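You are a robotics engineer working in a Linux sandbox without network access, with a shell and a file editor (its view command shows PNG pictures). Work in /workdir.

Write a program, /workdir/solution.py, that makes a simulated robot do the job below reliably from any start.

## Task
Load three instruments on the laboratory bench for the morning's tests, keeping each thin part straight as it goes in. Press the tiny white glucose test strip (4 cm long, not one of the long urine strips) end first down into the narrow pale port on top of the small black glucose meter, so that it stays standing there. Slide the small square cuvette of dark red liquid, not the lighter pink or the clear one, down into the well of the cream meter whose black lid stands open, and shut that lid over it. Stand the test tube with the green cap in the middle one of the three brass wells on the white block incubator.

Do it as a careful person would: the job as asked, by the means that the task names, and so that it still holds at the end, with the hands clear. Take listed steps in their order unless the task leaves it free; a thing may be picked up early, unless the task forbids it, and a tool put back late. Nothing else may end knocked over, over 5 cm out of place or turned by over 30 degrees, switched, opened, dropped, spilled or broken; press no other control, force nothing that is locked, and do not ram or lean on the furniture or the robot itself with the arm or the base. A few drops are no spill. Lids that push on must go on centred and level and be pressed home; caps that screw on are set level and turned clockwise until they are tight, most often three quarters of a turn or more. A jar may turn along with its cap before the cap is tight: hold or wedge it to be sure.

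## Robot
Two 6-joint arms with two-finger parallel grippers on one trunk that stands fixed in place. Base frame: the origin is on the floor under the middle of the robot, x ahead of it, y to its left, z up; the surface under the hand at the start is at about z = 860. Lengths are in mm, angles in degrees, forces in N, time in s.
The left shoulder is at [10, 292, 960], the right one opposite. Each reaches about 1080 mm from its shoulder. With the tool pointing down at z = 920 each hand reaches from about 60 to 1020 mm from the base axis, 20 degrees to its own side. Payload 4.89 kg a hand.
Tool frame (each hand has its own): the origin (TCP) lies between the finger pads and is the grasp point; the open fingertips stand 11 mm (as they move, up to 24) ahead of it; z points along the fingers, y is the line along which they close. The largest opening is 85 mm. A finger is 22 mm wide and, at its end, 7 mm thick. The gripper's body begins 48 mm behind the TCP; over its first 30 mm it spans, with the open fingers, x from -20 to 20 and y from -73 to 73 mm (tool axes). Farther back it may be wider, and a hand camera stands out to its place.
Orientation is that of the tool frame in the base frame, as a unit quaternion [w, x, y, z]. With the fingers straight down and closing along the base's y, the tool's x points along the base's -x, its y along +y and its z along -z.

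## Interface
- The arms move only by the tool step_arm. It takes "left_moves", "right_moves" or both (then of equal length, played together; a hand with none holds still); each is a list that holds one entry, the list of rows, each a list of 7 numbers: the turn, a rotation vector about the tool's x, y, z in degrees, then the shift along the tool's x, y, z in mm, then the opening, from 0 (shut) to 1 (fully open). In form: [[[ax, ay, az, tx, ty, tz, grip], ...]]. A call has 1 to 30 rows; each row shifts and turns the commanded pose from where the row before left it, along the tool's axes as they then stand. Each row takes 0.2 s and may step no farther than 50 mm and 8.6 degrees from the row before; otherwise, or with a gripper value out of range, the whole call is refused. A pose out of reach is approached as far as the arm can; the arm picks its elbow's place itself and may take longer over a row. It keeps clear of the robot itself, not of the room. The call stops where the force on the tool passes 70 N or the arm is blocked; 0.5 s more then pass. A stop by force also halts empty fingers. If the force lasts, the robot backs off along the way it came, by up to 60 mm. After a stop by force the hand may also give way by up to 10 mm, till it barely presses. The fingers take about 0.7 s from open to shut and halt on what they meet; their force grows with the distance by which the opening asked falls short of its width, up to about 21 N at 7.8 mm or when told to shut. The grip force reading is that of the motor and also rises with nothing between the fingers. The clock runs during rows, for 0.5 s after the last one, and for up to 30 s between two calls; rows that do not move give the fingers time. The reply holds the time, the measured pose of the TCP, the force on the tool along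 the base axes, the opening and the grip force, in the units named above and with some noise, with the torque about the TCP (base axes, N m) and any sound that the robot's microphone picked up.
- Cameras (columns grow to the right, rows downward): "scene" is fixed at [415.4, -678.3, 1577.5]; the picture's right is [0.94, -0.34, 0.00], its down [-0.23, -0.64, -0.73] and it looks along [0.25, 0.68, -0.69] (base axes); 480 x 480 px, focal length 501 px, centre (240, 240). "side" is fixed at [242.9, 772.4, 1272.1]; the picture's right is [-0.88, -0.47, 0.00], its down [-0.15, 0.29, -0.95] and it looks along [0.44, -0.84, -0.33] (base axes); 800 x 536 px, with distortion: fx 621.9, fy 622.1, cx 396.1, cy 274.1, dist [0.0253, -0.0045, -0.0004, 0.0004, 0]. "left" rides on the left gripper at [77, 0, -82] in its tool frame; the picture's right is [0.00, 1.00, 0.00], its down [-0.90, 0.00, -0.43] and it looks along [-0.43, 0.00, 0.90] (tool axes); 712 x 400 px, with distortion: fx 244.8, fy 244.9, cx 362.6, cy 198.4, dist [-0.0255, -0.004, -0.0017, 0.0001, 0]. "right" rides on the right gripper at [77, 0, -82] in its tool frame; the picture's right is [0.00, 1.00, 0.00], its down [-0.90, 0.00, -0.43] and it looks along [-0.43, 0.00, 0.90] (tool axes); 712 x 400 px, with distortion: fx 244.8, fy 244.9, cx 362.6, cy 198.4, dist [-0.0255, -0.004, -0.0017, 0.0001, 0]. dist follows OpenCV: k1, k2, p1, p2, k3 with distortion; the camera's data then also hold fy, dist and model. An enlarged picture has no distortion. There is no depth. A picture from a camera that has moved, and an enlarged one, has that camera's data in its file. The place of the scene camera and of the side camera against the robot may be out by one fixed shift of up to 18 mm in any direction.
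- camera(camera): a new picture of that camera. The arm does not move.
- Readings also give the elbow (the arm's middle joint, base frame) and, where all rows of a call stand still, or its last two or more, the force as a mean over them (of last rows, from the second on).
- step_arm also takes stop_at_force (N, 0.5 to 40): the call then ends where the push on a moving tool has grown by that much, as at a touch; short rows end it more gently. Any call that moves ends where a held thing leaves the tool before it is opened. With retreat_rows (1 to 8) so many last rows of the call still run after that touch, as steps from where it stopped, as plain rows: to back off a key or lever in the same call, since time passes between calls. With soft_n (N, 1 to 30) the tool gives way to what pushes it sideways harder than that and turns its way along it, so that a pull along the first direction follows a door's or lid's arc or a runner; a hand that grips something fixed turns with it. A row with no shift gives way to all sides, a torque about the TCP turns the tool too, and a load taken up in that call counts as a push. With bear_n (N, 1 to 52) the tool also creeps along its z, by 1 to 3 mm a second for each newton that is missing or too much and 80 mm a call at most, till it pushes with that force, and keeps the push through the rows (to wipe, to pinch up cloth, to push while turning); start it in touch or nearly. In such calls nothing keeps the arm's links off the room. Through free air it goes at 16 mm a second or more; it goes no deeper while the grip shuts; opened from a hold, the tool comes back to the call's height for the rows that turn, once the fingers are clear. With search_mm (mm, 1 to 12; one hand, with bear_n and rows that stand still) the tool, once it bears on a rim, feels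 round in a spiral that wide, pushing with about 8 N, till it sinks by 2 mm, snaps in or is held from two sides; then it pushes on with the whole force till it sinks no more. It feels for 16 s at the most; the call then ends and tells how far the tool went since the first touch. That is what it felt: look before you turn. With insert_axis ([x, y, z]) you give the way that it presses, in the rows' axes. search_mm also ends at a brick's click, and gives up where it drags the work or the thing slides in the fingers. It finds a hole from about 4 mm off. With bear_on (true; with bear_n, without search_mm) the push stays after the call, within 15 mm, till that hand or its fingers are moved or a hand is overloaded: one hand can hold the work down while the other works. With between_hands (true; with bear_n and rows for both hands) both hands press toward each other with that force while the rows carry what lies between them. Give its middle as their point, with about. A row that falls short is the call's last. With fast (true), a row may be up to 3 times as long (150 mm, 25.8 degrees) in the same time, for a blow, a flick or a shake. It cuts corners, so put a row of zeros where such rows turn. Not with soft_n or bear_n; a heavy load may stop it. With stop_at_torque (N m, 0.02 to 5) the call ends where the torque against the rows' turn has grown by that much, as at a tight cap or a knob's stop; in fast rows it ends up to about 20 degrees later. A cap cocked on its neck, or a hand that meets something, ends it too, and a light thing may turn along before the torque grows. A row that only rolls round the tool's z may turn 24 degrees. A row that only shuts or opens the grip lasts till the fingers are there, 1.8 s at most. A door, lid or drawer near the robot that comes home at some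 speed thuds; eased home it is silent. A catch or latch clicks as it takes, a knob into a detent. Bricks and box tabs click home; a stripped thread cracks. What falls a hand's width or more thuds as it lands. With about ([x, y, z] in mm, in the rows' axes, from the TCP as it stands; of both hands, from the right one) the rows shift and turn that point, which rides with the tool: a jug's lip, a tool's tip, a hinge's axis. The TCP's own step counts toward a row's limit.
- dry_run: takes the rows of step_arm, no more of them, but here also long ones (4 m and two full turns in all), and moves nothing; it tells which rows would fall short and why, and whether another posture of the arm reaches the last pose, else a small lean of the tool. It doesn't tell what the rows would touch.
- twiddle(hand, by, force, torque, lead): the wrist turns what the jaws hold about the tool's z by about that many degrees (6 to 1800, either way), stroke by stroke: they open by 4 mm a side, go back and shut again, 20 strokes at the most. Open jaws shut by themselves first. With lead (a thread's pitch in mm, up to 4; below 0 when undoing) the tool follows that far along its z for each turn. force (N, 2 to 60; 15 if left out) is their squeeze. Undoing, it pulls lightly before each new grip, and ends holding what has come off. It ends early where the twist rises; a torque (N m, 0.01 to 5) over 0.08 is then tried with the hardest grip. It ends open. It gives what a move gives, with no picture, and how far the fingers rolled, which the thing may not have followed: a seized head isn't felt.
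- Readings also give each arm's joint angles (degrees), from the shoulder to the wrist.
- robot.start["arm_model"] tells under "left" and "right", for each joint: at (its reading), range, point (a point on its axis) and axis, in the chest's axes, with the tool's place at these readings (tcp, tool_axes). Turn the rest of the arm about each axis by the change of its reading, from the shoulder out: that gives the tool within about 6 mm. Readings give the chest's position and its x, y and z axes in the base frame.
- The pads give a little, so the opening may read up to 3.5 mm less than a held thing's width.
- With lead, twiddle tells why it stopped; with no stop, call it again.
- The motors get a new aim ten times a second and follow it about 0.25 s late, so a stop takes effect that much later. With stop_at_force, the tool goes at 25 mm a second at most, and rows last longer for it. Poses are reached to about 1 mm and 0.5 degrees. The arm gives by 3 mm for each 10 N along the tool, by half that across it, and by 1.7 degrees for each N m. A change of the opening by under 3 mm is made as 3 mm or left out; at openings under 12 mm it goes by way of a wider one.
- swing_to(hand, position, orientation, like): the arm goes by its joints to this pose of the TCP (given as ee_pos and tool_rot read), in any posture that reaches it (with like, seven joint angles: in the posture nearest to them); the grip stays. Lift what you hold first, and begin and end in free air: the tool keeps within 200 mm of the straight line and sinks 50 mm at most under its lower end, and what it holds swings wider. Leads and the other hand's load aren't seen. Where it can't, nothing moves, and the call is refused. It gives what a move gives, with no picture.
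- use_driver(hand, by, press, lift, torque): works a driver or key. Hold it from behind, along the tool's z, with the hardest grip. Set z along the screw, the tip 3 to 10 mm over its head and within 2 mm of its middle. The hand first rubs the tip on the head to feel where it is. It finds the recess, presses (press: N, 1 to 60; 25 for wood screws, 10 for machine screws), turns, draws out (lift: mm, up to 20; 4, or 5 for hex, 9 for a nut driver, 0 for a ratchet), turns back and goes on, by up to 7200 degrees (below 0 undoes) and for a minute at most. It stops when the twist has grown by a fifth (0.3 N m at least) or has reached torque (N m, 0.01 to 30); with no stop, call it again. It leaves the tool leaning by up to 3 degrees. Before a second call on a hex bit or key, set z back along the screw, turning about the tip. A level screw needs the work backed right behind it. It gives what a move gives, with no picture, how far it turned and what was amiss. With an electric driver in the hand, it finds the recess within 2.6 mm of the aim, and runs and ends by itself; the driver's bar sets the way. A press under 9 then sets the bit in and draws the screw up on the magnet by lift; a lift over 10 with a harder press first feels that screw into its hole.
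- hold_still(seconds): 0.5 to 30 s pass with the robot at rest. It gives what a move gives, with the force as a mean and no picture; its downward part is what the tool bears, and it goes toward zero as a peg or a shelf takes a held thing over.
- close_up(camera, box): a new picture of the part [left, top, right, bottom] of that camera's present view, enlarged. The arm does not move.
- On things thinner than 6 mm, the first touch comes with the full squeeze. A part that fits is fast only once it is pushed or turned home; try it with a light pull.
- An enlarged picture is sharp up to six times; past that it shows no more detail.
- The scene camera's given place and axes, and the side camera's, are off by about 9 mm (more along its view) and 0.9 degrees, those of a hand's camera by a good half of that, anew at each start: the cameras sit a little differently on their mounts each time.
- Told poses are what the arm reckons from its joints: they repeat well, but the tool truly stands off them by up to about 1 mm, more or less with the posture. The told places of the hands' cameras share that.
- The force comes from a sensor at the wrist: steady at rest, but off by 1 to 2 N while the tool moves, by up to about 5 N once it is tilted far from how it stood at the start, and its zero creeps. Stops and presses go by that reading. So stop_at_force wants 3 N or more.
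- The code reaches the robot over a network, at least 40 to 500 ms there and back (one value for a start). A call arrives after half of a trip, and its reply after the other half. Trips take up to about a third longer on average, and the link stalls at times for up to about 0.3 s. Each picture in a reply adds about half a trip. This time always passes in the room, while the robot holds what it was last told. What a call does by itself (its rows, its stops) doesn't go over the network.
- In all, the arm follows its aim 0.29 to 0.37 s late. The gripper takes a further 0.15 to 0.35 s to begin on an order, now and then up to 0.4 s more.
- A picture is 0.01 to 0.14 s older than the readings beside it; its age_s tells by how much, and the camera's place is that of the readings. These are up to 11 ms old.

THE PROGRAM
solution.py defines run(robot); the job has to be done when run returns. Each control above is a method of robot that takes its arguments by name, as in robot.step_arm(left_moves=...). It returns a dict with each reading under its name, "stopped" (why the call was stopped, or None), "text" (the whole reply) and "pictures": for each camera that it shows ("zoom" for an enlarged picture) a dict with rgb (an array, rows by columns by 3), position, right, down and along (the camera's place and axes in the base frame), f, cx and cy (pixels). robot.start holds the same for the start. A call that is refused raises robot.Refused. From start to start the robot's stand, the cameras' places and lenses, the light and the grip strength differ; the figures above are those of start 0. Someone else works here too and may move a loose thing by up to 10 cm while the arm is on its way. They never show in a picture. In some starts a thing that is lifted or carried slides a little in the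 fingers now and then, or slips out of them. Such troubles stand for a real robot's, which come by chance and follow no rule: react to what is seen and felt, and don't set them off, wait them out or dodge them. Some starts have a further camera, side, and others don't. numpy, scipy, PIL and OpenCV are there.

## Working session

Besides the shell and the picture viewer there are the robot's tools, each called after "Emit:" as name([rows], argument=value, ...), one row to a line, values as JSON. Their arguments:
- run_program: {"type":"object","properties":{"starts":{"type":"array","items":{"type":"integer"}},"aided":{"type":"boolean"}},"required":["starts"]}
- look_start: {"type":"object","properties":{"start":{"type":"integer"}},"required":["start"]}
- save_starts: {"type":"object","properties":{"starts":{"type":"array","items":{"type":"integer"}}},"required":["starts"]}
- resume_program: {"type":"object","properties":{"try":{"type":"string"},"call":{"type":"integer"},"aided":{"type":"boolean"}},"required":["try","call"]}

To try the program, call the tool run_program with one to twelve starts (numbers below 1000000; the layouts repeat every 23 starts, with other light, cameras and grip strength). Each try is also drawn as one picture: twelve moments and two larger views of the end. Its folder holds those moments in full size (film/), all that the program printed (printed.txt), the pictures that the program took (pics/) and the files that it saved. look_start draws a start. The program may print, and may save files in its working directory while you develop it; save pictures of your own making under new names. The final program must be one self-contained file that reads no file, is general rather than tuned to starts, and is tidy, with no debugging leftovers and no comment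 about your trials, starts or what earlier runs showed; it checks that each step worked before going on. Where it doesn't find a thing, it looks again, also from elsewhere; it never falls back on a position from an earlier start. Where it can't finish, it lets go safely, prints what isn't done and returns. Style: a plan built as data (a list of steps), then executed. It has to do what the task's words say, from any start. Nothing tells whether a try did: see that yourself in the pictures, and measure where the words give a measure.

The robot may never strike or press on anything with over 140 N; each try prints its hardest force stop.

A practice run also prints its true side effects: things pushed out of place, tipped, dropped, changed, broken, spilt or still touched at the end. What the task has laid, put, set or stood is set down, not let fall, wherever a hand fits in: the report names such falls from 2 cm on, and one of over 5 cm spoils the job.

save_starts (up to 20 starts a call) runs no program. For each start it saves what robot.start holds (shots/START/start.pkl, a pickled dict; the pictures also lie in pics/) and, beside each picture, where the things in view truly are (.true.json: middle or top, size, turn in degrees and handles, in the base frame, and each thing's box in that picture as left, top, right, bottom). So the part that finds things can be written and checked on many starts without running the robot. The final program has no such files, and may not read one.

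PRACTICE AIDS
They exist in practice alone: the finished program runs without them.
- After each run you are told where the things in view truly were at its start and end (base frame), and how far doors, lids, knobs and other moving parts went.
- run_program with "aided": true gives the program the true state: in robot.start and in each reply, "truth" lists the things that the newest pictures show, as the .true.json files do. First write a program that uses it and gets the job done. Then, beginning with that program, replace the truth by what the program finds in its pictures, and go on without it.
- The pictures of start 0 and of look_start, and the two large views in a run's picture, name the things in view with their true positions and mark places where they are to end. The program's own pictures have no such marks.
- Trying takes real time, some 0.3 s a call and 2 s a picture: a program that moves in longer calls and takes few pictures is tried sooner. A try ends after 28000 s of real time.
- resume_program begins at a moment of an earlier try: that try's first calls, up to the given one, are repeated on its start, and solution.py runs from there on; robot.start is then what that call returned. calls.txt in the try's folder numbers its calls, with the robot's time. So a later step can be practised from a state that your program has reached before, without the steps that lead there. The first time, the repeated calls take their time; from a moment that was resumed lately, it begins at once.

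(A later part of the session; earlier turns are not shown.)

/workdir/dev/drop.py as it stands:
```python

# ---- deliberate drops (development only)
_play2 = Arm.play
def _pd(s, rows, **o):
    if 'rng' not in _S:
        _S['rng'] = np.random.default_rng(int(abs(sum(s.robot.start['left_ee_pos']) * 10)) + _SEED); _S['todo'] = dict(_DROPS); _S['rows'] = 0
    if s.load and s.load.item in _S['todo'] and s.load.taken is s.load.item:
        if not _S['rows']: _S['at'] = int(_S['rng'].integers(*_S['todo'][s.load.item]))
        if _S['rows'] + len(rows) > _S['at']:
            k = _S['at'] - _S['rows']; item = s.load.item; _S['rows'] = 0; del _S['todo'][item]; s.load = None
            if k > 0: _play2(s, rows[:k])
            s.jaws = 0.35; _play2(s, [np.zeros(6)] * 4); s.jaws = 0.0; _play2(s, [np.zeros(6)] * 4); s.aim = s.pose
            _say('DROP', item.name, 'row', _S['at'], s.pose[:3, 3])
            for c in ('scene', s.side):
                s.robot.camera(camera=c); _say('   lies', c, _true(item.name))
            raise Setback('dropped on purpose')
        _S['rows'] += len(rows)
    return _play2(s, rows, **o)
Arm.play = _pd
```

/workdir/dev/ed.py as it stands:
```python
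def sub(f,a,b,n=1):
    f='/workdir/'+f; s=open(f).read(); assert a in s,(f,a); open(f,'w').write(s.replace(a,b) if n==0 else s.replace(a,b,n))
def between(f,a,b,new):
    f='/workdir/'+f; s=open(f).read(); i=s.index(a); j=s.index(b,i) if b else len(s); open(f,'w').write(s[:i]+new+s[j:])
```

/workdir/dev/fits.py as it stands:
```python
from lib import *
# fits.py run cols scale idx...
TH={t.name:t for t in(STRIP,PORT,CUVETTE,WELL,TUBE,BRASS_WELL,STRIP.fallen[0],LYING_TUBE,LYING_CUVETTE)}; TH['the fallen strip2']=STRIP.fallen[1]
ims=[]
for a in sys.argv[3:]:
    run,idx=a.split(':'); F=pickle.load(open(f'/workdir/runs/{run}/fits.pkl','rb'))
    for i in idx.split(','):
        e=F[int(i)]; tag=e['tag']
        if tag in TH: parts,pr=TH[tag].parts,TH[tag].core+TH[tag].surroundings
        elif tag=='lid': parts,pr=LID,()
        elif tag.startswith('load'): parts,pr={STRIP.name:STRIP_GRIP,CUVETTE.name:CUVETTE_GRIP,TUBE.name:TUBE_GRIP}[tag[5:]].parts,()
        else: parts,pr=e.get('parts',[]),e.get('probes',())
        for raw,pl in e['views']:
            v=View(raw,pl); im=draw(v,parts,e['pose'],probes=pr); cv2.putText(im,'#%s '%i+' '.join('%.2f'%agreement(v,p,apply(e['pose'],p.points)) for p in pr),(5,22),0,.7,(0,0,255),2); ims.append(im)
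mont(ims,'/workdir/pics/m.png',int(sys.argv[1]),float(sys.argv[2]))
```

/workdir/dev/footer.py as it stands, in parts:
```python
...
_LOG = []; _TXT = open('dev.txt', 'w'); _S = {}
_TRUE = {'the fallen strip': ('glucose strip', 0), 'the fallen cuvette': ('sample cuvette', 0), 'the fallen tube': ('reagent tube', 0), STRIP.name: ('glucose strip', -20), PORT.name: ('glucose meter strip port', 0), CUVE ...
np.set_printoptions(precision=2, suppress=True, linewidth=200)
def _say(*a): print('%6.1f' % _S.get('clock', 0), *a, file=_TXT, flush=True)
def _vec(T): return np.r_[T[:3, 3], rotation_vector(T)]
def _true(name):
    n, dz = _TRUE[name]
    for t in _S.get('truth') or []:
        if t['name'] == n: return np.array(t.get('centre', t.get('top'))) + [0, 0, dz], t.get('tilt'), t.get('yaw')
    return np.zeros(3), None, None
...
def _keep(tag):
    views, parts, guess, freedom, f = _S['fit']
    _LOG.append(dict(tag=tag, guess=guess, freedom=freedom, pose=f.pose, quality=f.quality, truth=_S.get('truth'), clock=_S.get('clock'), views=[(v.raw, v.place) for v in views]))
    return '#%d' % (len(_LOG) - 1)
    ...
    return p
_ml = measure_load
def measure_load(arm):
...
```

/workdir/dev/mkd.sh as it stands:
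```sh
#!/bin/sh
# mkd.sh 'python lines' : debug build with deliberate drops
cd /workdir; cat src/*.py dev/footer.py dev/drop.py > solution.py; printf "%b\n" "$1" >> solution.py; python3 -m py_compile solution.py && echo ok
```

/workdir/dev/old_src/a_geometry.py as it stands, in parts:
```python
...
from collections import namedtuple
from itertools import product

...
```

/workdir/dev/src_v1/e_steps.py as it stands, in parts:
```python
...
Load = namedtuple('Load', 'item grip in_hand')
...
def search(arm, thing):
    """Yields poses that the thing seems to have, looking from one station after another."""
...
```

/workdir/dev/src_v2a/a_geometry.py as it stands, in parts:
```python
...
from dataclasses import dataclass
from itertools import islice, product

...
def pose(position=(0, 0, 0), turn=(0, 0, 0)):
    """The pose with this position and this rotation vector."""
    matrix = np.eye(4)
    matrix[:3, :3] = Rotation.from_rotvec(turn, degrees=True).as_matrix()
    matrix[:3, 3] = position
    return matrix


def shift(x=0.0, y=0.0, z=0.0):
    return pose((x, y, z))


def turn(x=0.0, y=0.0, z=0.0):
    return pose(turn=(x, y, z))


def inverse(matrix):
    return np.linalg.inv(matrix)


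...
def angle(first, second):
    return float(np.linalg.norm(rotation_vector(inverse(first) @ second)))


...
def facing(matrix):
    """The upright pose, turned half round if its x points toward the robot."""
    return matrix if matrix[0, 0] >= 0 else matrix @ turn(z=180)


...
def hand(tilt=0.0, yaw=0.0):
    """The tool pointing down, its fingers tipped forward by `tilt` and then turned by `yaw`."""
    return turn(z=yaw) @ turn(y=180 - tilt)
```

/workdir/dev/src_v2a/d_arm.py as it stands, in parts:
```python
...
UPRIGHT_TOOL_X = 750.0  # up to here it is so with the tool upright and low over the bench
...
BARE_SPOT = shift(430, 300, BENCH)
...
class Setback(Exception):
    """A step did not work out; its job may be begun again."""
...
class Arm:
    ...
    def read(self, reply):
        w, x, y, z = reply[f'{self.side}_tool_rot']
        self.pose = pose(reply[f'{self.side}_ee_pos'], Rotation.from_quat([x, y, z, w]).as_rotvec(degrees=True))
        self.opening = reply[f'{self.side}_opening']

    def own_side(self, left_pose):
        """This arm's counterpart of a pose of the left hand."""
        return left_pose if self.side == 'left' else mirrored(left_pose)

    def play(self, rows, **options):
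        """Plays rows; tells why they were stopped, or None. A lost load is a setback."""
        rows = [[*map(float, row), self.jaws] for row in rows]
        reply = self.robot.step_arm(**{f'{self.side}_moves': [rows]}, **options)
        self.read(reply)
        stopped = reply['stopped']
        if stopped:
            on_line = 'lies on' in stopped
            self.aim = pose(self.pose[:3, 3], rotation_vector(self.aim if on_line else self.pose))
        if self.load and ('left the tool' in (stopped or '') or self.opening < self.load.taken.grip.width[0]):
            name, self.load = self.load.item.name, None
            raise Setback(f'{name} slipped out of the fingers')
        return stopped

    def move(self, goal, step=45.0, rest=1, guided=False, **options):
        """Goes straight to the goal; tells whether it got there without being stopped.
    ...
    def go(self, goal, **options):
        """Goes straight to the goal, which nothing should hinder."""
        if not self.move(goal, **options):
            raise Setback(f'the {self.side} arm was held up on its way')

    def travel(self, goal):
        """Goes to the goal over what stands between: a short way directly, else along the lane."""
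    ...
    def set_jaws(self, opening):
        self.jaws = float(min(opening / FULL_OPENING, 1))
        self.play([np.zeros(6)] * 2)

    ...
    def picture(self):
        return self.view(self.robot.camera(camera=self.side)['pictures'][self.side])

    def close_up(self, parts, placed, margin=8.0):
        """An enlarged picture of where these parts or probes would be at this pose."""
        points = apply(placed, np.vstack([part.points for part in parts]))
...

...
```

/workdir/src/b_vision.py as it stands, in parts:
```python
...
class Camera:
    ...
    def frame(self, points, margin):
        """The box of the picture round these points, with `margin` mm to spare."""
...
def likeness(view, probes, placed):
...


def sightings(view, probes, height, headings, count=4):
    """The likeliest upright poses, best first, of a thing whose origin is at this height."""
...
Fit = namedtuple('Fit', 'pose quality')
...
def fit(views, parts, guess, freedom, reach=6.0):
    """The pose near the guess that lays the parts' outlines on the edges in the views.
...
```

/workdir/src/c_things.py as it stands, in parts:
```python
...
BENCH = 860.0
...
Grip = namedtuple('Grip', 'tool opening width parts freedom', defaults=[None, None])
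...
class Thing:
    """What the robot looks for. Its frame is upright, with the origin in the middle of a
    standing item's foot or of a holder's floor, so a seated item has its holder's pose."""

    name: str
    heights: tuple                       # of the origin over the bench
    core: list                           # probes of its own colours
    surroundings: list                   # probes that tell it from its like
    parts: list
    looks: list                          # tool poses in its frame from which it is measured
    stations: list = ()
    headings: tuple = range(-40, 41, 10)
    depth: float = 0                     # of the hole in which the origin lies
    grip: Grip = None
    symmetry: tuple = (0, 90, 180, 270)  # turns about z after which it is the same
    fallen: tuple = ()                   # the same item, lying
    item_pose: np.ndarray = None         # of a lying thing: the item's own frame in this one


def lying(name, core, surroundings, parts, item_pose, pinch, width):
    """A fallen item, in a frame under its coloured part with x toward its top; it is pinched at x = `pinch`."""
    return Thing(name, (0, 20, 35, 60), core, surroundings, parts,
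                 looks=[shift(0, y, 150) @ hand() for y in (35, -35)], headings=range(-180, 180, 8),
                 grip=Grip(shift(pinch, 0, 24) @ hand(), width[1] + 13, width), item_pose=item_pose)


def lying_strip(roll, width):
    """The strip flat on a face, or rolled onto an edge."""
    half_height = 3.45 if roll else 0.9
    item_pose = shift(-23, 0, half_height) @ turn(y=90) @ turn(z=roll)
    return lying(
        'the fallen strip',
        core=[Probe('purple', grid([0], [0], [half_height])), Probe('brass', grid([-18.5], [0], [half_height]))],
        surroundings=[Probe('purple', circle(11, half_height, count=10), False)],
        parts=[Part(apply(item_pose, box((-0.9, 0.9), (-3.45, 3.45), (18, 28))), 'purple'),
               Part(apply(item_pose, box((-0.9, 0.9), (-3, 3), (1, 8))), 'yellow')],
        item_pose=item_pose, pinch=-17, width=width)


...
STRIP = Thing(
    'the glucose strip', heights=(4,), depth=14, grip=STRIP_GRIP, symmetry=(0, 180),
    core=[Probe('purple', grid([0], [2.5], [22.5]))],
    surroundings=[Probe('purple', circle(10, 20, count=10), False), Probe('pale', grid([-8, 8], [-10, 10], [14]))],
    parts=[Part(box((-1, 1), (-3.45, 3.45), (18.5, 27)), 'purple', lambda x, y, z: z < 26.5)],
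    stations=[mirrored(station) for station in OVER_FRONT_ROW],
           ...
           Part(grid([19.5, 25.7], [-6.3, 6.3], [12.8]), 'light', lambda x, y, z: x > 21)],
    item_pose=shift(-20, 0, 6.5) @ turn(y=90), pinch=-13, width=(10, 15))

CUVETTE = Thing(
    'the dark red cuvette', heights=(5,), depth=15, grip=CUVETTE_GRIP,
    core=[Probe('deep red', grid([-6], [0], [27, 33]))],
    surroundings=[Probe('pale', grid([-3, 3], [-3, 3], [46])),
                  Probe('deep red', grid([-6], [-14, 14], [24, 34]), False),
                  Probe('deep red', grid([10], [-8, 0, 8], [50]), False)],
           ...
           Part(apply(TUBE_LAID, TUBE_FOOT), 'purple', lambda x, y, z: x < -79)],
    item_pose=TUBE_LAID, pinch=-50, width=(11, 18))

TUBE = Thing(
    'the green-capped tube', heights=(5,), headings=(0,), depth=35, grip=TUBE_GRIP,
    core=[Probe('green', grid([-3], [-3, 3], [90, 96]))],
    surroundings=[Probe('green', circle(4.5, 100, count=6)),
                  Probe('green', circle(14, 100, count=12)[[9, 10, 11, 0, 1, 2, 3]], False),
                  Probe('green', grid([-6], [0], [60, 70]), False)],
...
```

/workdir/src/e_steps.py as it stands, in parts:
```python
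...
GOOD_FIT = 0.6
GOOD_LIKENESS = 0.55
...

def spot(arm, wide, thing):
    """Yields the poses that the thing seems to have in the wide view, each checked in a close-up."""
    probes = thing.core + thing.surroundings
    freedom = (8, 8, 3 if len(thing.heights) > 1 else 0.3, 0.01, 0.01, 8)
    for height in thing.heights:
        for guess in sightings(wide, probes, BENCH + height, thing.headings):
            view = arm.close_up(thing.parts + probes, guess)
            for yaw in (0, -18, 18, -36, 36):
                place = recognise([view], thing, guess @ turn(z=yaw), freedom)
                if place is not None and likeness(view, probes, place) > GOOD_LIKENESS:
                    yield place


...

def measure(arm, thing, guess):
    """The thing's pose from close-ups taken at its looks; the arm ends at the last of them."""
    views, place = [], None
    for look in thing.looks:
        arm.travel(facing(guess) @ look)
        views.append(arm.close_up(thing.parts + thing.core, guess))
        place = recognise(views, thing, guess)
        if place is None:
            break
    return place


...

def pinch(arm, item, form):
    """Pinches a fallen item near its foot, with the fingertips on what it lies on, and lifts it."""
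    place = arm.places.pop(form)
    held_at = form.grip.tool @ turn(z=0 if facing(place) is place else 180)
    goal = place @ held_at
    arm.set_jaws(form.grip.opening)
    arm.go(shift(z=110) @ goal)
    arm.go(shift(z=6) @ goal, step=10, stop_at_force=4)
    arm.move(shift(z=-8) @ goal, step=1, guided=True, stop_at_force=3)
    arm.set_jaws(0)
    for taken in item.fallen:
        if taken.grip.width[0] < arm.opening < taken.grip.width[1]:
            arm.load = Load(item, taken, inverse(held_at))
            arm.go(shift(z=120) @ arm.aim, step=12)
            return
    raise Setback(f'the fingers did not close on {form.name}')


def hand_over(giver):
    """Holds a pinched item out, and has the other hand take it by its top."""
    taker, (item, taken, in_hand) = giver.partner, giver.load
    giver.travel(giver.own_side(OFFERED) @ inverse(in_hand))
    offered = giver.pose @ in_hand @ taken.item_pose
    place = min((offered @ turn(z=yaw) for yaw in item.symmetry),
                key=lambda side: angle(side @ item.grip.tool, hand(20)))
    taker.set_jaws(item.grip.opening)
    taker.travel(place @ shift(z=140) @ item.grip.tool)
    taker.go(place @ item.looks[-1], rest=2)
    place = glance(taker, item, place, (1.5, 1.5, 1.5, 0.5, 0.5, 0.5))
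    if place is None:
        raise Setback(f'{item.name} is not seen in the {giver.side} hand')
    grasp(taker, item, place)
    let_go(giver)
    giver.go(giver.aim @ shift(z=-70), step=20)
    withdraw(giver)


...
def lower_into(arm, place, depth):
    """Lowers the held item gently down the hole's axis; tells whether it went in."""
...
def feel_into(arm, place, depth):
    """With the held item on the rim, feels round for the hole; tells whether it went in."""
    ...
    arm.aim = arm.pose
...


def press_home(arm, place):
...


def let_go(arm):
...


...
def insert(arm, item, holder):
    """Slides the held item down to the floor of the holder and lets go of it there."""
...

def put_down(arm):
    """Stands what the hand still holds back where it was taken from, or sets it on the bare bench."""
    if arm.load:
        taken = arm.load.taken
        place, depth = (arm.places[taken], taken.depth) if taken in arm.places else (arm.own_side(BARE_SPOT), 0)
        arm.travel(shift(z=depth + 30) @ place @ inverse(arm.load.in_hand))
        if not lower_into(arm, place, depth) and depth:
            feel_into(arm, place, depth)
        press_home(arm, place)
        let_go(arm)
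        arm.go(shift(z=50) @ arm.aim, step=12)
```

```bash
cd /workdir && cat > dev/cut.py <<'E'
import sys,re
# cut.py run [n]: the log from the drop on, without rejected spots
L=open(f'/workdir/runs/{sys.argv[1]}/dev.txt').read().split('\n')
k=next((i for i,l in enumerate(L) if 'DROP' in l or 'left the tool' in l),0)
out=[]
for l in L[k:]:
    m=re.search(r' spot .* no q (\S+) .*err \[(.*?)\]',l)
    if m and sum(float(v)**2 for v in m.group(2).split()[:2])>400: continue
    out.append(re.sub(r'\s+',' ',re.sub(r'stopped in |the force on the tool |; the commanded pose.*? \[',' ',l))[:170])
print('\n'.join(out[:int(sys.argv[2]) if len(sys.argv)>2 else 40]))
E
python3 dev/cut.py 022_start2 30; python3 dev/cut.py 022_start3 25
```

```text
 68.7 DROP the glucose strip row 10 [ 572.7 -407.1 998.4]
 68.7 lies scene (array([ 602., -394., 841.]), 90, -133.0)
 68.7 lies right (array([ 602., -394., 841.]), 90, -133.0)
 77.0 #6 glance lucose strip 1 no q 0.66 like [0.] err [-42.74 -26.09 72.35] yaw -0.1
 80.6 #7 measure lucose strip 1 no q 0.58 like [0.] err [33.86 14.74 21.13] yaw 0.9
 86.5 #12 spot lucose strip 1 OK q 0.74 like [1.] err [ -57.49 -121.98 23. ] yaw 1.6
 91.6 #18 spot lucose strip 1 no q 0.38 like [1.] err [-7.59 17.19 23. ] yaw -3.1
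 91.6 #20 spot lucose strip 1 no q 0.30 like [1.] err [-7.53 17.15 23. ] yaw 9.7
 91.6 #22 spot lucose strip 1 no q 0.35 like [1.] err [-5.95 18.02 23. ] yaw 35.4
 91.6 #23 spot fallen strip 1 OK q 0.81 like [1.] err [ 1.08 -1.49 -1.74] yaw -43.4
 97.5 #24 measure fallen strip 1 OK q 0.89 like [1.] err [ 0.79 -1.51 -4.06] yaw -43.4
 100.0 #25 measure fallen strip 2 OK q 0.85 like [1. 1.] err [ 0.39 -0.51 -1.13] yaw -43.5
 107.2 call 67 STOP row 7 (right hand): changed by as much as was asked 592.2, -384.9, 943.4] [-0.1, 0.1, 2.0] 20.8 []
 116.0 #26 glance lucose strip 1 no q 0.68 like [0.] err [-42.58 -26.15 72.79] yaw -0.1
 123.7 #31 spot lucose strip 1 OK q 0.74 like [1.] err [ -57.39 -122.11 23. ] yaw 1.7
 128.6 #37 spot lucose strip 1 no q 0.29 like [1.] err [-7.73 17.24 23. ] yaw -4.1
 128.6 #39 spot lucose strip 1 no q 0.30 like [1.] err [-7.57 17.3 23. ] yaw 9.3
 128.6 #40 spot lucose strip 1 OK q 0.61 like [1.] err [-8.78 18.91 23. ] yaw -41.2
 136.2 #41 measure lucose strip 1 no q 0.00 like [0.] err [-8.78 18.91 23. ] yaw -41.2
 143.0 #42 spot lucose strip 1 no q 0.37 like [1.] err [-0.09 7.12 23. ] yaw 10.4
 143.0 #43 spot lucose strip 1 no q 0.32 like [1.] err [-0.94 6.93 23. ] yaw -6.6
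 143.0 #44 spot lucose strip 1 OK q 0.72 like [1.] err [ 1.24 7.82 23. ] yaw 38.9
 148.5 #45 measure lucose strip 1 no q 0.00 like [0.] err [ 1.24 7.82 23. ] yaw 38.9
 153.3 #46 spot lucose strip 1 no q 0.21 like [1.] err [ -0.64 -12.2 23. ] yaw 13.2
 153.3 #47 spot lucose strip 1 no q 0.21 like [0.] err [-2.19 -9. 23. ] yaw -7.7
 153.3 #48 spot lucose strip 1 no q 0.55 like [1.] err [ -0.29 -13.17 23. ] yaw 36.3
 153.3 #49 spot lucose strip 1 no q 0.53 like [0.] err [ 3.08 -13.06 23. ] yaw -33.1
 153.3 #50 spot lucose strip 1 OK q 0.70 like [1.] err [ -0.34 -13.25 23. ] yaw 45.9
 158.7 #51 measure lucose strip 1 no q 0.54 like [0.96] err [ -5.62 -13.3 22.09] yaw 45.9
 196.1 #187 spot lucose strip 1 OK q 0.72 like [1.] err [ -51.71 -117.81 23. ] yaw -15.0
 76.6 DROP the glucose strip row 11 [ 590. -421. 999.7]
 76.6 lies scene (array([ 574., -338., 841.]), 90, 40.0)
 76.6 lies right (array([ 574., -338., 841.]), 90, 40.0)
 84.9 #8 glance lucose strip 1 no q 0.61 like [0.] err [ 35.71 -82.93 73.53] yaw -0.3
 88.5 #9 measure lucose strip 1 no q 0.61 like [0.] err [113.33 -42.11 21.93] yaw -0.7
 94.3 #10 spot lucose strip 1 no q 0.44 like [1.] err [-8.19 -6.34 23. ] yaw -0.1
 94.3 #11 spot lucose strip 1 no q 0.47 like [1.] err [-7.37 -5.05 23. ] yaw -18.5
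 94.3 #12 spot lucose strip 1 no q 0.56 like [1.] err [-8.32 -6.77 23. ] yaw 20.4
 94.3 #13 spot lucose strip 1 no q 0.61 like [0.] err [-7.9 -3.64 23. ] yaw -42.5
 94.3 #14 spot lucose strip 1 OK q 0.83 like [1.] err [-8.39 -6.82 23. ] yaw 37.9
 100.0 #15 measure lucose strip 1 OK q 0.75 like [1.] err [-10.09 -10.31 22.54] yaw 39.9
 104.7 #16 measure lucose strip 2 no q 0.00 like [1. 0.] err [-10.09 -10.31 22.54] yaw 39.9
 110.7 #17 spot lucose strip 1 no q 0.55 like [1.] err [-5.98 13.69 23. ] yaw -2.0
 110.7 #18 spot lucose strip 1 OK q 0.64 like [1.] err [-6.09 13.81 23. ] yaw -11.4
 117.6 #19 measure lucose strip 1 no q 0.00 like [0.] err [-6.09 13.81 23. ] yaw -11.4
 123.5 #20 spot lucose strip 1 no q 0.38 like [1.] err [ 1.69 3.33 23. ] yaw -3.1
 123.5 #21 spot lucose strip 1 no q 0.44 like [1.] err [ 1.27 3.54 23. ] yaw -15.6
 123.5 #22 spot lucose strip 1 no q 0.40 like [1.] err [ 3.48 4.14 23. ] yaw 23.2
 123.5 #23 spot lucose strip 1 OK q 0.82 like [1.] err [ 0.07 4.46 23. ] yaw -44.6
 131.4 #24 measure lucose strip 1 no q 0.02 like [0.] err [-2.42 2.36 23. ] yaw -44.5
 138.2 #25 spot lucose strip 1 no q 0.17 like [0.] err [ 5.93 -13.88 23. ] yaw -1.4
 138.2 #26 spot lucose strip 1 no q 0.26 like [0.69] err [ 3.23 -15.88 23. ] yaw -19.1
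 138.2 #27 spot lucose strip 1 no q 0.28 like [1.] err [ 1.11 -16.31 23. ] yaw 20.3
 138.2 #28 spot lucose strip 1 no q 0.54 like [0.] err [ 4.3 -16.96 23. ] yaw -45.7
 138.2 #29 spot lucose strip 1 no q 0.56 like [1.] err [ 0.97 -16.62 23. ] yaw 38.1
```

```bash
cd /workdir; grep -l "left the tool" runs/*/dev.txt runs/*/printed.txt runs/*/calls.txt 2>/dev/null; grep -h "left the tool" runs/*/dev.txt | cut -c1-170; sed -n 30,40p runs/010_start1/calls.txt | cut -c1-250; ls runs/010_start1 runs/021_start1
```

```text
runs/010_start1/dev.txt
runs/013_start13/dev.txt
runs/014_start19/dev.txt
runs/020_start23/dev.txt
runs/021_start1/dev.txt
runs/015_start19/printed.txt
  46.1    call 36 STOP stopped in row 4 (right hand): the held thing left the tool; the commanded pose is now the measured one [564.2, -518.8, 1043.4] [0.4, -0.2, -0.2] 0
 106.0    call 72 STOP stopped in row 7 (right hand): the held thing left the tool; the commanded pose is now the measured one [554.0, -109.9, 962.1] [0.1, -1.2, -0.1] 0.
  47.5    call 34 STOP stopped in row 7 (right hand): the held thing left the tool; the commanded pose is now the measured one [639.3, -379.1, 956.7] [0.3, -1.1, 0.2] 0.0
  66.2    call 47 STOP stopped in row 7 (right hand): the held thing left the tool; the commanded pose is now the measured one [639.6, -379.8, 956.0] [0.8, -0.4, 0.4] 0.0
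  86.5    call 25 STOP stopped in row 3 (right hand): the held thing left the tool; the commanded pose is now the measured one [453.5, -328.2, 898.1] [1.4, -1.2, -1.0] 0.
  67.7    call 53 STOP stopped in row 7 (right hand): the held thing left the tool; the commanded pose is now the measured one [639.9, -430.3, 950.0] [0.1, -0.7, -0.1] 0.
30 36.6 s step_arm
31 39.1 s step_arm
32 39.2 s close_up
33 41.2 s step_arm
34 42.8 s step_arm
35 44.6 s step_arm
36 46.1 s step_arm
37 47.9 s step_arm
38 49.7 s step_arm
39 53.4 s step_arm
40 53.5 s camera
runs/010_start1:
calls.txt
dev.txt
film
film.png
fits.pkl
pics
printed.txt
solution.py

runs/021_start1:
calls.txt
dev.txt
film
film.png
fits.pkl
pics
printed.txt
solution.py
trace.txt
```

```bash
cd /workdir && python3 - <<'E'
import sys; sys.path.insert(0,'dev')
from ed import *
between('src/e_steps.py','def spot(','def measure(','''def examine(arm, thing, guess):
    """The best fit to a close-up of a sighting, whose heading may be well off."""
    probes = thing.core + thing.surroundings
    freedom = (8, 8, 3 if len(thing.heights) > 1 else 0.3, 0.01, 0.01, 8)
    view, best = arm.close_up(thing.parts + probes, guess), Fit(guess, 0.0)
    for yaw in (0, -18, 18, -36, 36):
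        found = fit([view], thing.parts, guess @ turn(z=yaw), freedom)
        if found.quality > best.quality + 0.1 and likeness(view, probes, found.pose) > GOOD_LIKENESS:
            best = found
        if best.quality > 0.85:
            break
    return best


def spot(arm, thing):
    """The forms and poses that the thing seems to have from where the hand is, best first."""
    wide = arm.picture()
    sighted = [(form, examine(arm, form, guess))
               for form in (thing, *thing.fallen) for height in form.heights
               for guess in sightings(wide, form.core + form.surroundings, BENCH + height, form.headings)
               if form is thing or guess[0, 3] < UPRIGHT_TOOL_X]
    sighted.sort(key=lambda pair: -pair[1].quality)
    return [(form, found.pose) for form, found in sighted if found.quality > GOOD_FIT]


def guesses(arm, thing):
    """Yields as what and where the thing may be: as it was last seen, then as each station shows it."""
    for form in (*thing.fallen, thing):
        last = arm.places.pop(form, arm.partner.places.get(form))
        if last is not None:
            yield form, last
    for station in thing.stations:
        arm.travel(station)
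        yield from spot(arm, thing)[:2]


''')
between('src/e_steps.py','def pinch(','def hand_over(','''def reach_down(arm, place, form):
    """Sets the fingertips down beside a fallen item, where there is room; gives the tool's pose in its frame."""
    for along in form.pinches:
        held_at = shift(x=along) @ form.grip.tool @ turn(z=0 if facing(place) is place else 180)
        goal = place @ held_at
        arm.go(shift(z=110) @ goal)
        if arm.move(shift(z=6) @ goal, step=10, stop_at_force=4):
            arm.move(shift(z=-8) @ goal, step=1, guided=True, stop_at_force=3)
            return held_at
        arm.go(shift(z=110) @ goal)
    raise Setback(f'there is no room for the fingers at {form.name}')


def pinch(arm, item, form):
    """Lifts a fallen item. Unless it is had by its foot, it is laid on the bare bench and taken anew."""
    arm.set_jaws(form.grip.opening)
    held_at = reach_down(arm, arm.places.pop(form), form)
    arm.set_jaws(0)
    taken = next((lying for lying in item.fallen if lying.grip.width[0] < arm.opening < lying.grip.width[1]), None)
    if taken is None:
        raise Setback(f'the fingers did not close on {form.name}')
    arm.load = Load(item, taken, inverse(held_at))
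    arm.go(shift(z=120) @ arm.aim, step=12)
    if held_at[0, 3] != form.pinches[0]:
        put_down(arm)
        raise Setback(f'{form.name} had to be moved into the open')


''')
sub('src/e_steps.py','''        place, depth = (arm.places[taken], taken.depth) if taken in arm.places else (arm.own_side(BARE_SPOT), 0)
''','''        if taken not in arm.places:
            arm.places[taken] = facing(...)
''') if 0 else None
between('src/e_steps.py','def put_down(',None,'') if 0 else None
sub('src/c_things.py','''    item_pose: np.ndarray = None         # of a lying thing: the item's own frame in this one
''','''    item_pose: np.ndarray = None         # of a lying thing: the item's own frame in this one
    pinches: tuple = ()                  # of a lying thing: where along x it is pinched, its foot first
''')
sub('src/c_things.py','''def lying(name, core, surroundings, parts, item_pose, pinch, width):
    """A fallen item, in a frame under its coloured part with x toward its top; it is pinched at x = `pinch`."""''','''def lying(name, core, surroundings, parts, item_pose, pinches, width):
    """A fallen item, in a frame under its coloured part with x toward its top."""''')
sub('src/c_things.py','grip=Grip(shift(pinch, 0, 24) @ hand(), width[1] + 13, width), item_pose=item_pose)','grip=Grip(shift(z=24) @ hand(), width[1] + 13, width), item_pose=item_pose, pinches=pinches)')
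sub('src/c_things.py','pinch=-17,','pinches=(-17, 0, 20, -26),')
sub('src/c_things.py','pinch=-13,','pinches=(-13, 6, 26, -22),')
sub('src/c_things.py','pinch=-50,','pinches=(-50, -20, -78, 0),')
sub('src/a_geometry.py','from itertools import islice, product','from itertools import product')
E
sed -n '/^def put_down/,$p' src/e_steps.py; cat dev/ed.py
```

```text
def put_down(arm):
    """Stands what the hand still holds back where it was taken from, or sets it on the bare bench."""
    if arm.load:
        taken = arm.load.taken
        place, depth = (arm.places[taken], taken.depth) if taken in arm.places else (arm.own_side(BARE_SPOT), 0)
        arm.travel(shift(z=depth + 30) @ place @ inverse(arm.load.in_hand))
        if not lower_into(arm, place, depth) and depth:
            feel_into(arm, place, depth)
        press_home(arm, place)
        let_go(arm)
        arm.go(shift(z=50) @ arm.aim, step=12)
def sub(f,a,b,n=1):
    f='/workdir/'+f; s=open(f).read(); assert a in s,(f,a); open(f,'w').write(s.replace(a,b) if n==0 else s.replace(a,b,n))
def between(f,a,b,new):
    f='/workdir/'+f; s=open(f).read(); i=s.index(a); j=s.index(b,i) if b else len(s); open(f,'w').write(s[:i]+new+s[j:])
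```

```bash
cd /workdir && python3 - <<'E'
import sys; sys.path.insert(0,'dev')
from ed import *
between('src/e_steps.py','def put_down(',None,'''def put_down(arm):
    """Stands what the hand still holds back where it was taken from, or sets it on the bare bench."""
    if not arm.load:
        return
    _, taken, in_hand = arm.load
    depth = taken.depth if taken in arm.places else 0
    spots = [arm.own_side(BARE_SPOT) @ turn(z=yaw) for yaw in (0, 180)]
    place = arm.places.setdefault(taken, min(spots, key=lambda spot: angle(spot @ inverse(in_hand), hand())))
    arm.travel(shift(z=depth + 30) @ place @ inverse(in_hand))
    if not lower_into(arm, place, depth) and depth:
        feel_into(arm, place, depth)
    press_home(arm, place)
    let_go(arm)
    arm.go(shift(z=50) @ arm.aim, step=12)
''')
sub('src/e_steps.py','''    spots = [arm.own_side(BARE_SPOT) @ turn(z=yaw) for yaw in (0, 180)]
    place = arm.places.setdefault(taken, min(spots, key=lambda spot: angle(spot @ inverse(in_hand), hand())))
''','''    bare = [arm.own_side(BARE_SPOT) @ turn(z=yaw) for yaw in (0, 180)]
    place = arm.places.setdefault(taken, min(bare, key=lambda laid: angle(laid @ inverse(in_hand), hand())))
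''')
sub('dev/footer.py','''_ml = measure_load''','''_ex = examine
def examine(arm, thing, guess):
    f = _ex(arm, thing, guess); t = _true(thing.name); _S['fit'] = _S['fit'][:4] + (f,)
    where = f.pose if thing.item_pose is None else f.pose @ thing.item_pose @ shift(z=-_TRUE[{'strip': STRIP, 'cuvette': CUVETTE, 'tube': TUBE}[thing.name.split()[-1]].name][1])
    if f.quality > 0.3 or np.linalg.norm((where[:3, 3] - t[0])[:2]) < 12:
        _say(_keep(thing.name + ('2' if thing is STRIP.fallen[1] else '')), 'spot', thing.name[-12:], 'OK' if f.quality > GOOD_FIT else 'no', 'q %.2f' % f.quality, 'err', where[:3, 3] - t[0], 'yaw %.1f' % _vec(f.pose)[5])
    return f
_ml = measure_load''')
sub('dev/footer.py',"_TRUE = {'the fallen strip'","_TRUE = {'the fallen strip'")
sub('dev/drop.py',"s.robot.camera(camera=c); _say('   lies', c, _true(item.name))","s.robot.camera(camera=c)\n            _say('   lies', _true(item.name)[0] - [0, 0, _TRUE[item.name][1]], _true(item.name)[1:])")
E
dev/mkd.sh '_SEED=0; _DROPS={STRIP:(8,12)}; PLAN[:]=PLAN[:3]'
```

```text
ok
```

Emit:
run_program(starts=[2,3], aided=true)

```text
start 2: the program ran to its end; ended at 278 s after 200 calls; force stops 0; side effects: none; picture: runs/023_start2/film.png
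truly, at the start (base frame, mm): glucose strip middle [640.0, -380.0, 884.0], turned -90.0 degrees; glucose meter strip port top [560.0, -420.0, 920.0], turned -90.0 degrees; sample cuvette middle [560.0, -60.0, 888.0], turned -90.0 degrees; haemoglobin meter cuvette well top [855.0, -80.0, 932.0], turned -90.0 degrees; haemoglobin meter lid middle [936.0, -80.0, 977.0], turned to 95.0 degrees (shut 0.0, open 95.0); reagent tube middle [550.0, 450.0, 915.0], turned -90.0 degrees; block incubator middle well top [855.0, 150.0, 948.0], turned -90.0 degrees; sponge middle [550.0, -230.0, 876.0]; control cuvette middle [560.0, -100.0, 888.0], turned -90.0 degrees; strip canister middle [840.0, -165.0, 1382.0], turned -88.0 degrees; cuvette stand middle [560.0, -60.0, 870.0], turned -90.0 degrees; strip canister middle [839.0, -96.0, 1382.0], turned -79.0 degrees; haemoglobin meter read key middle [719.0, -125.0, 902.0], slid to -0.0 (shut 0.0, open 2.0); blank cuvette middle [560.0, -20.0, 888.0], turned -90.0 degrees; glucose meter middle [545.0, -420.0, 897.0], turned -90.0 degrees; label printer print key middle [750.0, -350.0, 937.0], slid to -0.0 (shut 0.0, open 2.0)
truly, at the end (base frame, mm): glucose strip middle [573.0, -407.0, 940.0], turned -90.0 degrees; glucose meter strip port top [560.0, -420.0, 920.0], turned -90.0 degrees; sample cuvette middle [560.0, -60.0, 888.0], turned -90.0 degrees; haemoglobin meter cuvette well top [855.0, -80.0, 932.0], turned -90.0 degrees; haemoglobin meter lid middle [936.0, -80.0, 977.0], turned to 95.0 degrees (shut 0.0, open 95.0); reagent tube middle [550.0, 450.0, 915.0], turned -90.0 degrees; block incubator middle well top [855.0, 150.0, 948.0], turned -90.0 degrees; control cuvette middle [560.0, -100.0, 888.0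], turned -90.0 degrees; blank cuvette middle [560.0, -20.0, 888.0], turned -90.0 degrees; cuvette stand middle [560.0, -60.0, 870.0], turned -90.0 degrees; sponge middle [550.0, -230.0, 876.0]; balance tube middle [550.0, 490.0, 915.0], turned -90.0 degrees; blood tube middle [570.0, 160.0, 915.0], turned -90.0 degrees; haemoglobin meter zero key middle [719.0, -80.0, 902.0], slid to -0.0 (shut 0.0, open 2.0); haemoglobin meter read key middle [719.0, -125.0, 902.0], slid to -0.0 (shut 0.0, open 2.0); haemoglobin meter power switch middle [718.0, -30.0, 903.0], turned to -0.0 degrees (shut 0.0, open 24.0)
truly, parts that move: haemoglobin meter lid turns from 0 (shut) to 95 (open) degrees: 95 at the start, 95 to 95 on the way, 95 at the end; haemoglobin meter read key slides from 0 (shut) to 2 (open) mm: -0 at the start, -0 to -0 on the way, -0 at the end; label printer print key slides from 0 (shut) to 2 (open) mm: -0 at the start, -0 to -0 on the way, -0 at the end; label printer power switch turns from 0 (shut) to 24 (open) degrees: -0 at the start, -0 to -0 on the way, -0 at the end; urine strip reader power switch turns from 0 (shut) to 24 (open) degrees: -0 at the start, -0 to -0 on the way, -0 at the end; urine strip reader start key slides from 0 (shut) to 2 (open) mm: -0 at the start, -0 to -0 on the way, -0 at the end; haemoglobin meter zero key slides from 0 (shut) to 2 (open) mm: -0 at the start, -0 to -0 on the way, -0 at the end; haemoglobin meter power switch turns from 0 (shut) to 24 (open) degrees: -0 at the start, -0 to -0 on the way, -0 at the end
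Setback: dropped on purpose.
Setback: the glucose strip was not found.
Setback: the glucose strip was not found.
Not done: press the strip into the glucose meter (the glucose strip was not found).

start 3: the program ran to its end; ended at 431 s after 276 calls; force stops 0; side effects: none; picture: runs/023_start3/film.png
truly, at the start (base frame, mm): glucose strip middle [690.0, -380.0, 884.0], turned -90.0 degrees; glucose meter strip port top [610.0, -420.0, 920.0], turned -90.0 degrees; sample cuvette middle [610.0, -60.0, 888.0], turned -90.0 degrees; haemoglobin meter cuvette well top [905.0, -80.0, 932.0], turned -90.0 degrees; haemoglobin meter lid middle [986.0, -80.0, 977.0], turned to 95.0 degrees (shut 0.0, open 95.0); reagent tube middle [600.0, 450.0, 915.0], turned -90.0 degrees; block incubator middle well top [905.0, 150.0, 948.0], turned -90.0 degrees; blood tube middle [580.0, 200.0, 915.0], turned -90.0 degrees; blood tube middle [620.0, 160.0, 915.0], turned -90.0 degrees; sponge middle [600.0, -230.0, 876.0]; blood tube middle [620.0, 240.0, 915.0], turned -90.0 degrees; blood tube middle [580.0, 280.0, 915.0], turned -90.0 degrees; sample rack middle [600.0, 220.0, 885.0], turned -90.0 degrees; glucose meter middle [595.0, -420.0, 897.0], turned -90.0 degrees; control cuvette middle [610.0, -100.0, 888.0], turned -90.0 degrees; blank cuvette middle [610.0, -20.0, 888.0], turned -90.0 degrees
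truly, at the end (base frame, mm): glucose strip middle [505.0, -431.0, 861.0], turned -77.0 degrees; glucose meter strip port top [610.0, -420.0, 920.0], turned -90.0 degrees; sample cuvette middle [610.0, -60.0, 888.0], turned -90.0 degrees; haemoglobin meter cuvette well top [905.0, -80.0, 932.0], turned -90.0 degrees; haemoglobin meter lid middle [986.0, -80.0, 977.0], turned to 95.0 degrees (shut 0.0, open 95.0); reagent tube middle [600.0, 450.0, 915.0], turned -90.0 degrees; block incubator middle well top [905.0, 150.0, 948.0], turned -90.0 degrees; glucose meter middle [595.0, -420.0, 897.0], turned -90.0 degrees; dropper cap middle [600.0, -510.0, 911.0], turned -90.0 degrees; control dropper middle [600.0, -510.0, 890.0], turned -90.0 degrees; strip stand middle [690.0, -398.0, 869.0], turned -90.0 degrees; sponge middle [600.0, -230.0, 876.0]; urine test strip middle [590.0, -665.0, 883.0], turned 0.0 degrees; label printer power switch middle [768.0, -366.0, 902.0], turned to -0.0 degrees (shut 0.0, open 24.0); urine test strip middle [590.0, -700.0, 883.0], turned 0.0 degrees; urine strip reader power switch middle [796.0, -500.0, 944.0], turned to -0.0 degrees (shut 0.0, open 24.0)
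truly, parts that move: haemoglobin meter lid turns from 0 (shut) to 95 (open) degrees: 95 at the start, 95 to 95 on the way, 95 at the end; label printer power switch turns from 0 (shut) to 24 (open) degrees: -0 at the start, -0 to -0 on the way, -0 at the end; label printer print key slides from 0 (shut) to 2 (open) mm: -0 at the start, -0 to -0 on the way, -0 at the end; urine strip reader power switch turns from 0 (shut) to 24 (open) degrees: -0 at the start, -0 to -0 on the way, -0 at the end; urine strip reader start key slides from 0 (shut) to 2 (open) mm: -0 at the start, -0 to -0 on the way, -0 at the end
Setback: dropped on purpose.
Setback: the fingers did not close on the fallen strip.
Setback: the fingers did not close on the fallen strip.
Setback: the fingers did not close on the fallen strip.
Setback: the fingers did not close on the fallen strip.
Setback: the fingers did not close on the fallen strip.
Setback: the fingers did not close on the fallen strip.
Setback: the fingers did not close on the fallen strip.
Not done: press the strip into the glucose meter (the fingers did not close on the fallen strip).
```

```bash
cd /workdir && python3 dev/cut.py 023_start2 8; python3 dev/cut.py 023_start3 24; grep -n "reach_down\|pinch" runs/023_start3/trace.txt | head -12 | cut -c1-200; grep -A9 "pinch" runs/020_start23/trace.txt | head; cat runs/019_start23/trace.txt runs/020_start23/trace.txt | tail -22 | cut -c1-190
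```

```text
 71.6 DROP the glucose strip row 10 [ 573.4 -407.6 999.7]
 71.6 lies [ 573. -407. 940.] (0, -90.0)
 79.7 #7 glance lucose strip 1 no q 0.78 like [0.] err [-13.67 -13.14 -6.29] yaw 0.3
 83.3 #8 measure lucose strip 1 no q 0.58 like [0.] err [ 63.29 27.61 -57.98] yaw 0.1
 89.2 #9 spot lucose strip OK q 0.75 err [ 23.83 0.02 -56. ] yaw -1.9
 98.4 #11 measure lucose strip 1 no q 0.30 like [0.] err [ 28.75 -5.96 -55.24] yaw -0.4
 104.2 #12 spot lucose strip OK q 0.92 err [ 23.8 -60.74 -56. ] yaw -3.3
 110.8 #13 measure lucose strip 1 no q 0.00 like [0.] err [ 23.8 -60.74 -56. ] yaw -3.3
 73.3 DROP the glucose strip row 11 [ 590. -421.3 1000.2]
 73.3 lies [ 505. -431. 861.] (90, -78.0)
 81.5 #7 glance lucose strip 1 no q 0.74 like [0.] err [104.82 10.13 73.33] yaw -0.0
 86.3 #8 measure lucose strip 1 no q 0.62 like [0.] err [182.37 51.1 21.94] yaw -0.2
 92.1 #9 spot lucose strip OK q 0.87 err [-8.57 0.34 23. ] yaw 6.1
 92.1 #10 spot lucose strip OK q 0.68 err [ 93.61 -87.69 23. ] yaw 11.0
 92.1 #11 spot fallen strip OK q 1.00 err [ 0.91 -0.49 -1.65] yaw -167.7
 92.1 #12 spot fallen strip OK q 0.77 err [-1.77 1.38 16.87] yaw -167.8
 92.1 #13 spot fallen strip no q 0.60 err [-4.36 2.8 32.34] yaw -168.0
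 92.1 #14 spot fallen strip no q 0.30 err [-9.65 4.37 59.89] yaw -167.8
 92.1 #15 spot fallen strip no q 0.54 err [-0.01 1.93 1.87] yaw -169.3
 92.1 #16 spot fallen strip no q 0.46 err [-3.26 3.69 22.7 ] yaw -169.4
 92.1 #17 spot fallen strip no q 0.44 err [-5.03 1.65 37.29] yaw -166.4
 92.1 #18 spot fallen strip no q 0.35 err [-9.27 7.12 62.48] yaw -169.2
 107.9 #19 measure fallen strip 1 OK q 0.90 like [1.] err [ 2.77 -0.44 -5.03] yaw -167.7
 110.4 #20 measure fallen strip 2 OK q 0.97 like [1. 1.] err [ 0.9 -0.07 -0.36] yaw -167.5
 122.3 call 81 STOP row 8 (right hand): changed by as much as was asked 519.8, -428.1, 884.3] [-0.4, -0.3, 0.2] 20.9 []
 135.6 #21 glance lucose strip 1 no q 1.00 like [0.] err [103.76 11.16 73.12] yaw 0.0
 142.9 #22 spot lucose strip OK q 0.80 err [-9.01 0.4 23. ] yaw 6.8
 142.9 #23 spot lucose strip OK q 0.68 err [ 93.03 -86.83 23.01] yaw 11.9
 142.9 #24 spot fallen strip OK q 1.00 err [ 0.59 -0.19 -1.58] yaw -167.4
 142.9 #25 spot fallen strip OK q 0.77 err [-2.22 1.52 16.83] yaw -167.4
 142.9 #26 spot fallen strip no q 0.51 err [-4.91 2.89 32.19] yaw -167.0
 142.9 #27 spot fallen strip no q 0.54 err [-0.45 2.13 2.02] yaw -169.0
  49.5 2 go 6 aim [ 430. -330. 1000.] off [ 0.8  0.9 -0.3] [-0.41  0.24  0.  ] F [1.0, -1.3, -0.3] open 1.4 {}
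  51.1 3 go 4 aim [ 430. -330.  912.] off [ 0.5  0.6 -0.5] [-0.13  0.01  0.08] F [0.7, -1.1, -0.5] open 1.4 {}
  52.6 4 run 2 aim [ 430.25 -329.7   911.75] off [0.15 0.4  0.05] [-0.09  0.01  0.06] F [0.7, -1.0, -0.5] open 29.9 {}
  54.2 5 go 4 aim [ 430. -330. 1000.] off [ 0.1 -0.3  0.4] [-0.08  0.08  0.08] F [0.4, -1.5, -0.6] open 29.9 {}
  58.0 8 go 13 aim [ 432. -329.  961.] off [-0.2 -0.2 -0.7] [ 0.   -0.11  0.34] F [-0.3, -0.3, -0.2] open 29.9 {}
  60.0 3 run 2 aim [ 431.8 -329.1  960.3] off [0.  0.  0.1] [ 0. -0.  0.] F [-0.4, -0.5, 0.1] open 15.8 {}
  61.4 4 go 3 aim [ 432.   -329.    913.83] off [0.6  0.9  0.07] [-0.   -0.11 -0.23] F [1.2, -0.2, 0.5] open 15.8 {}
  63.3 5 go 4 aim [ 432.   -329.    888.83] off [-0.1   0.6   0.27] [-0.   -0.11 -0.23] F [0.8, -1.0, -0.3] open 15.8 {'stop_at_force': 4}
  65.5 6 run 12 aim [ 432.   -329.    878.83] off [0.   0.5  5.57] [-0.   -0.11 -0.23] F [1.1, -0.5, -0.3] open 15.8 {'stop_at_force': 3}
  67.3 8 run 2 aim [ 432.  -328.5  884.4] off [0.  0.  0.1] [-0.   -0.11 -0.23] F [1.1, -0.5, 0.2] open 5.8 {}
  69.3 10 go 5 aim [ 432.  -328.5  904.4] off [-0.2  0.1 -0.6] [-0.   -0.11 -0.23] F [0.8, -0.8, -0.2] open 5.8 {}
  73.0 13 run 14 aim [ 431.9  -328.45  879.1 ] off [-0.    0.15  5.3 ] [-0.   -0.08 -0.16] F [0.5, -0.1, 0.7] open 6.1 {'stop_at_force': 3}
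  74.5 14 run 2 aim [ 431.9 -328.3  884.4] off [0. 0. 0.] [ 0.   -0.08 -0.16] F [0.5, -0.1, -0.4] open 15.8 {}
  75.7 15 go 2 aim [ 431.9 -328.3  924.4] off [ 0.5 -0.2 -0.4] [ 0.   -0.08 -0.16] F [0.9, -0.3, -0.6] open 15.8 {}
  77.3 18 run 2 aim [ 432.15 -328.4   924.2 ] off [ 0.25 -0.1  -0.2 ] [ 0.   -0.06 -0.11] F [0.7, -0.7, -0.8] open 15.8 {}
  79.4 19 go 7 aim [ 453.13 -328.    912.57] off [-0.43 -0.2  -0.07] [-0.26 -0.08  0.02] F [0.4, -1.1, -0.3] open 15.8 {}
  81.4 20 go 4 aim [ 453.13 -328.    887.57] off [-0.63 -0.2   0.13] [-0.11 -0.08 -0.04] F [1.2, -1.3, 0.5] open 15.8 {'stop_at_force': 4}
  83.3 21 run 12 aim [ 453.13 -328.    877.57] off [ 0.67 -0.7   7.53] [-0.26 -0.08  0.02] F [1.1, -0.9, 0.5] open 15.8 {'stop_at_force': 3}
  85.1 23 run 2 aim [ 453.8 -328.7  885.1] off [0.  0.6 0.8] [-0.26 -0.08  0.02] F [2.2, -1.6, 3.5] open 0.0 {}
  86.5 25 go 5 aim [ 453.8 -328.7  905.1] off [-0.3  0.5 -7. ] [-0.26 -0.23  0.02] F [1.4, -1.2, -1.0] open 0.0 {}
```

```bash
cd /workdir && awk '$2>=77 && $2<=84' runs/023_start3/trace.txt | cut -c1-200; grep -A3 "'stop_at_force': 3}" runs/023_start3/trace.txt | grep -v "^--" | cut -c1-170 | tail -12; cd dev; python3 fits.py 3 0.7 023_start2:7,9,12
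```

```text
 113.0 78 set_jaws 2 aim [ 510.43 -466.21 1008.43] off [-0.03  0.21  0.07] [ 0.11  0.09 -0.13] F [-0.2, -0.8, -1.0] open 20.9 {}
 114.4 79 move 2 aim [ 519.57 -428.04  993.74] off [-0.67  0.44 -0.04] [-0.11 -0.01  0.1 ] F [0.5, -0.6, -1.0] open 20.9 {}
 119.7 80 move 12 aim [ 519.57 -428.04  889.74] off [-0.17  0.04 -0.04] [-0.23 -0.03  0.1 ] F [-0.2, -1.2, -0.2] open 20.9 {'stop_at_force': 4}
 122.3 81 move 15 aim [ 519.57 -428.04  875.74] off [ 0.23 -0.06  8.56] [-0.11 -0.01  0.1 ] F [-0.4, -0.3, 0.2] open 20.9 {'stop_at_force': 3}
 124.5 82 set_jaws 2 aim [ 519.8 -428.1  884.3] off [-0.1  0.3  1.1] [-0.11 -0.01  0.1 ] F [-0.4, -0.4, 2.9] open 0.0 {}
 126.3 83 set_jaws 2 aim [ 519.8 -428.1  884.3] off [-0.3  0.3  0. ] [-0.11 -0.01  0.1 ] F [0.3, -0.8, -0.7] open 30.0 {}
 128.5 84 move 6 aim [ 519.8 -428.1  924.3] off [-0.3  0.6  0.1] [-0.11 -0.01  0.1 ] F [0.8, -1.2, -0.8] open 30.0 {}
 323.8 209 move 15 aim [ 519.34 -427.32  876.04] off [0.76 0.62 8.26] [ 0.25 -0.2   0.04] F [0.5, -1.1, -0.6] open 20.9 {'stop_at_force': 3}
 325.8 210 set_jaws 2 aim [ 520.1 -426.7  884.3] off [-0.5  0.1  1.1] [ 0.37 -0.19  0.04] F [0.5, -0.9, 1.6] open 0.0 {}
 327.8 211 set_jaws 2 aim [ 520.1 -426.7  884.3] off [-0.4  0.   0. ] [ 0.37 -0.19  0.04] F [1.1, -0.6, -1.0] open 30.0 {}
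 329.8 212 move 5 aim [ 520.1 -426.7  924.3] off [-0.   0.1 -0.1] [ 0.37 -0.19  0.04] F [1.3, -1.3, -1.6] open 30.0 {}
 373.9 241 move 15 aim [ 519.52 -426.78  875.89] off [ 0.28 -0.02  8.31] [-0.22 -0.14 -0.08] F [0.7, -1.2, -0.9] open 20.9 {'stop_at_force': 3}
 376.1 242 set_jaws 2 aim [ 519.8 -426.8  884.2] off [ 0.1 -0.1  1.2] [-0.22 -0.14 -0.08] F [0.1, -0.3, 1.6] open 0.0 {}
 377.9 243 set_jaws 2 aim [ 519.8 -426.8  884.2] off [-0.1 -0.1 -0.1] [-0.22 -0.14 -0.08] F [1.1, -0.8, -0.7] open 30.0 {}
 380.1 244 move 6 aim [ 519.8 -426.8  924.2] off [-0.3  0.1  0.1] [-0.22 -0.14 -0.08] F [1.5, -1.7, -2.0] open 30.0 {}
 424.4 273 move 15 aim [ 519.76 -427.4   875.86] off [-0.16  0.5   8.24] [-0.13  0.1  -0.12] F [1.0, -0.5, -0.4] open 20.9 {'stop_at_force': 3}
 426.4 274 set_jaws 2 aim [ 519.6 -426.9  884.1] off [0.1 0.1 1.2] [-0.11 -0.01 -0.12] F [-0.1, -0.2, 2.1] open 0.0 {}
 428.2 275 set_jaws 2 aim [ 519.6 -426.9  884.1] off [ 0.  -0.6  0.5] [-0.11 -0.01 -0.12] F [1.3, -1.5, -0.3] open 30.0 {}
 430.4 276 move 6 aim [ 519.6 -426.9  924.1] off [-0.4 -0.8 -0.2] [-0.13  0.1  -0.12] F [1.0, -0.9, -1.5] open 30.0 {}
```

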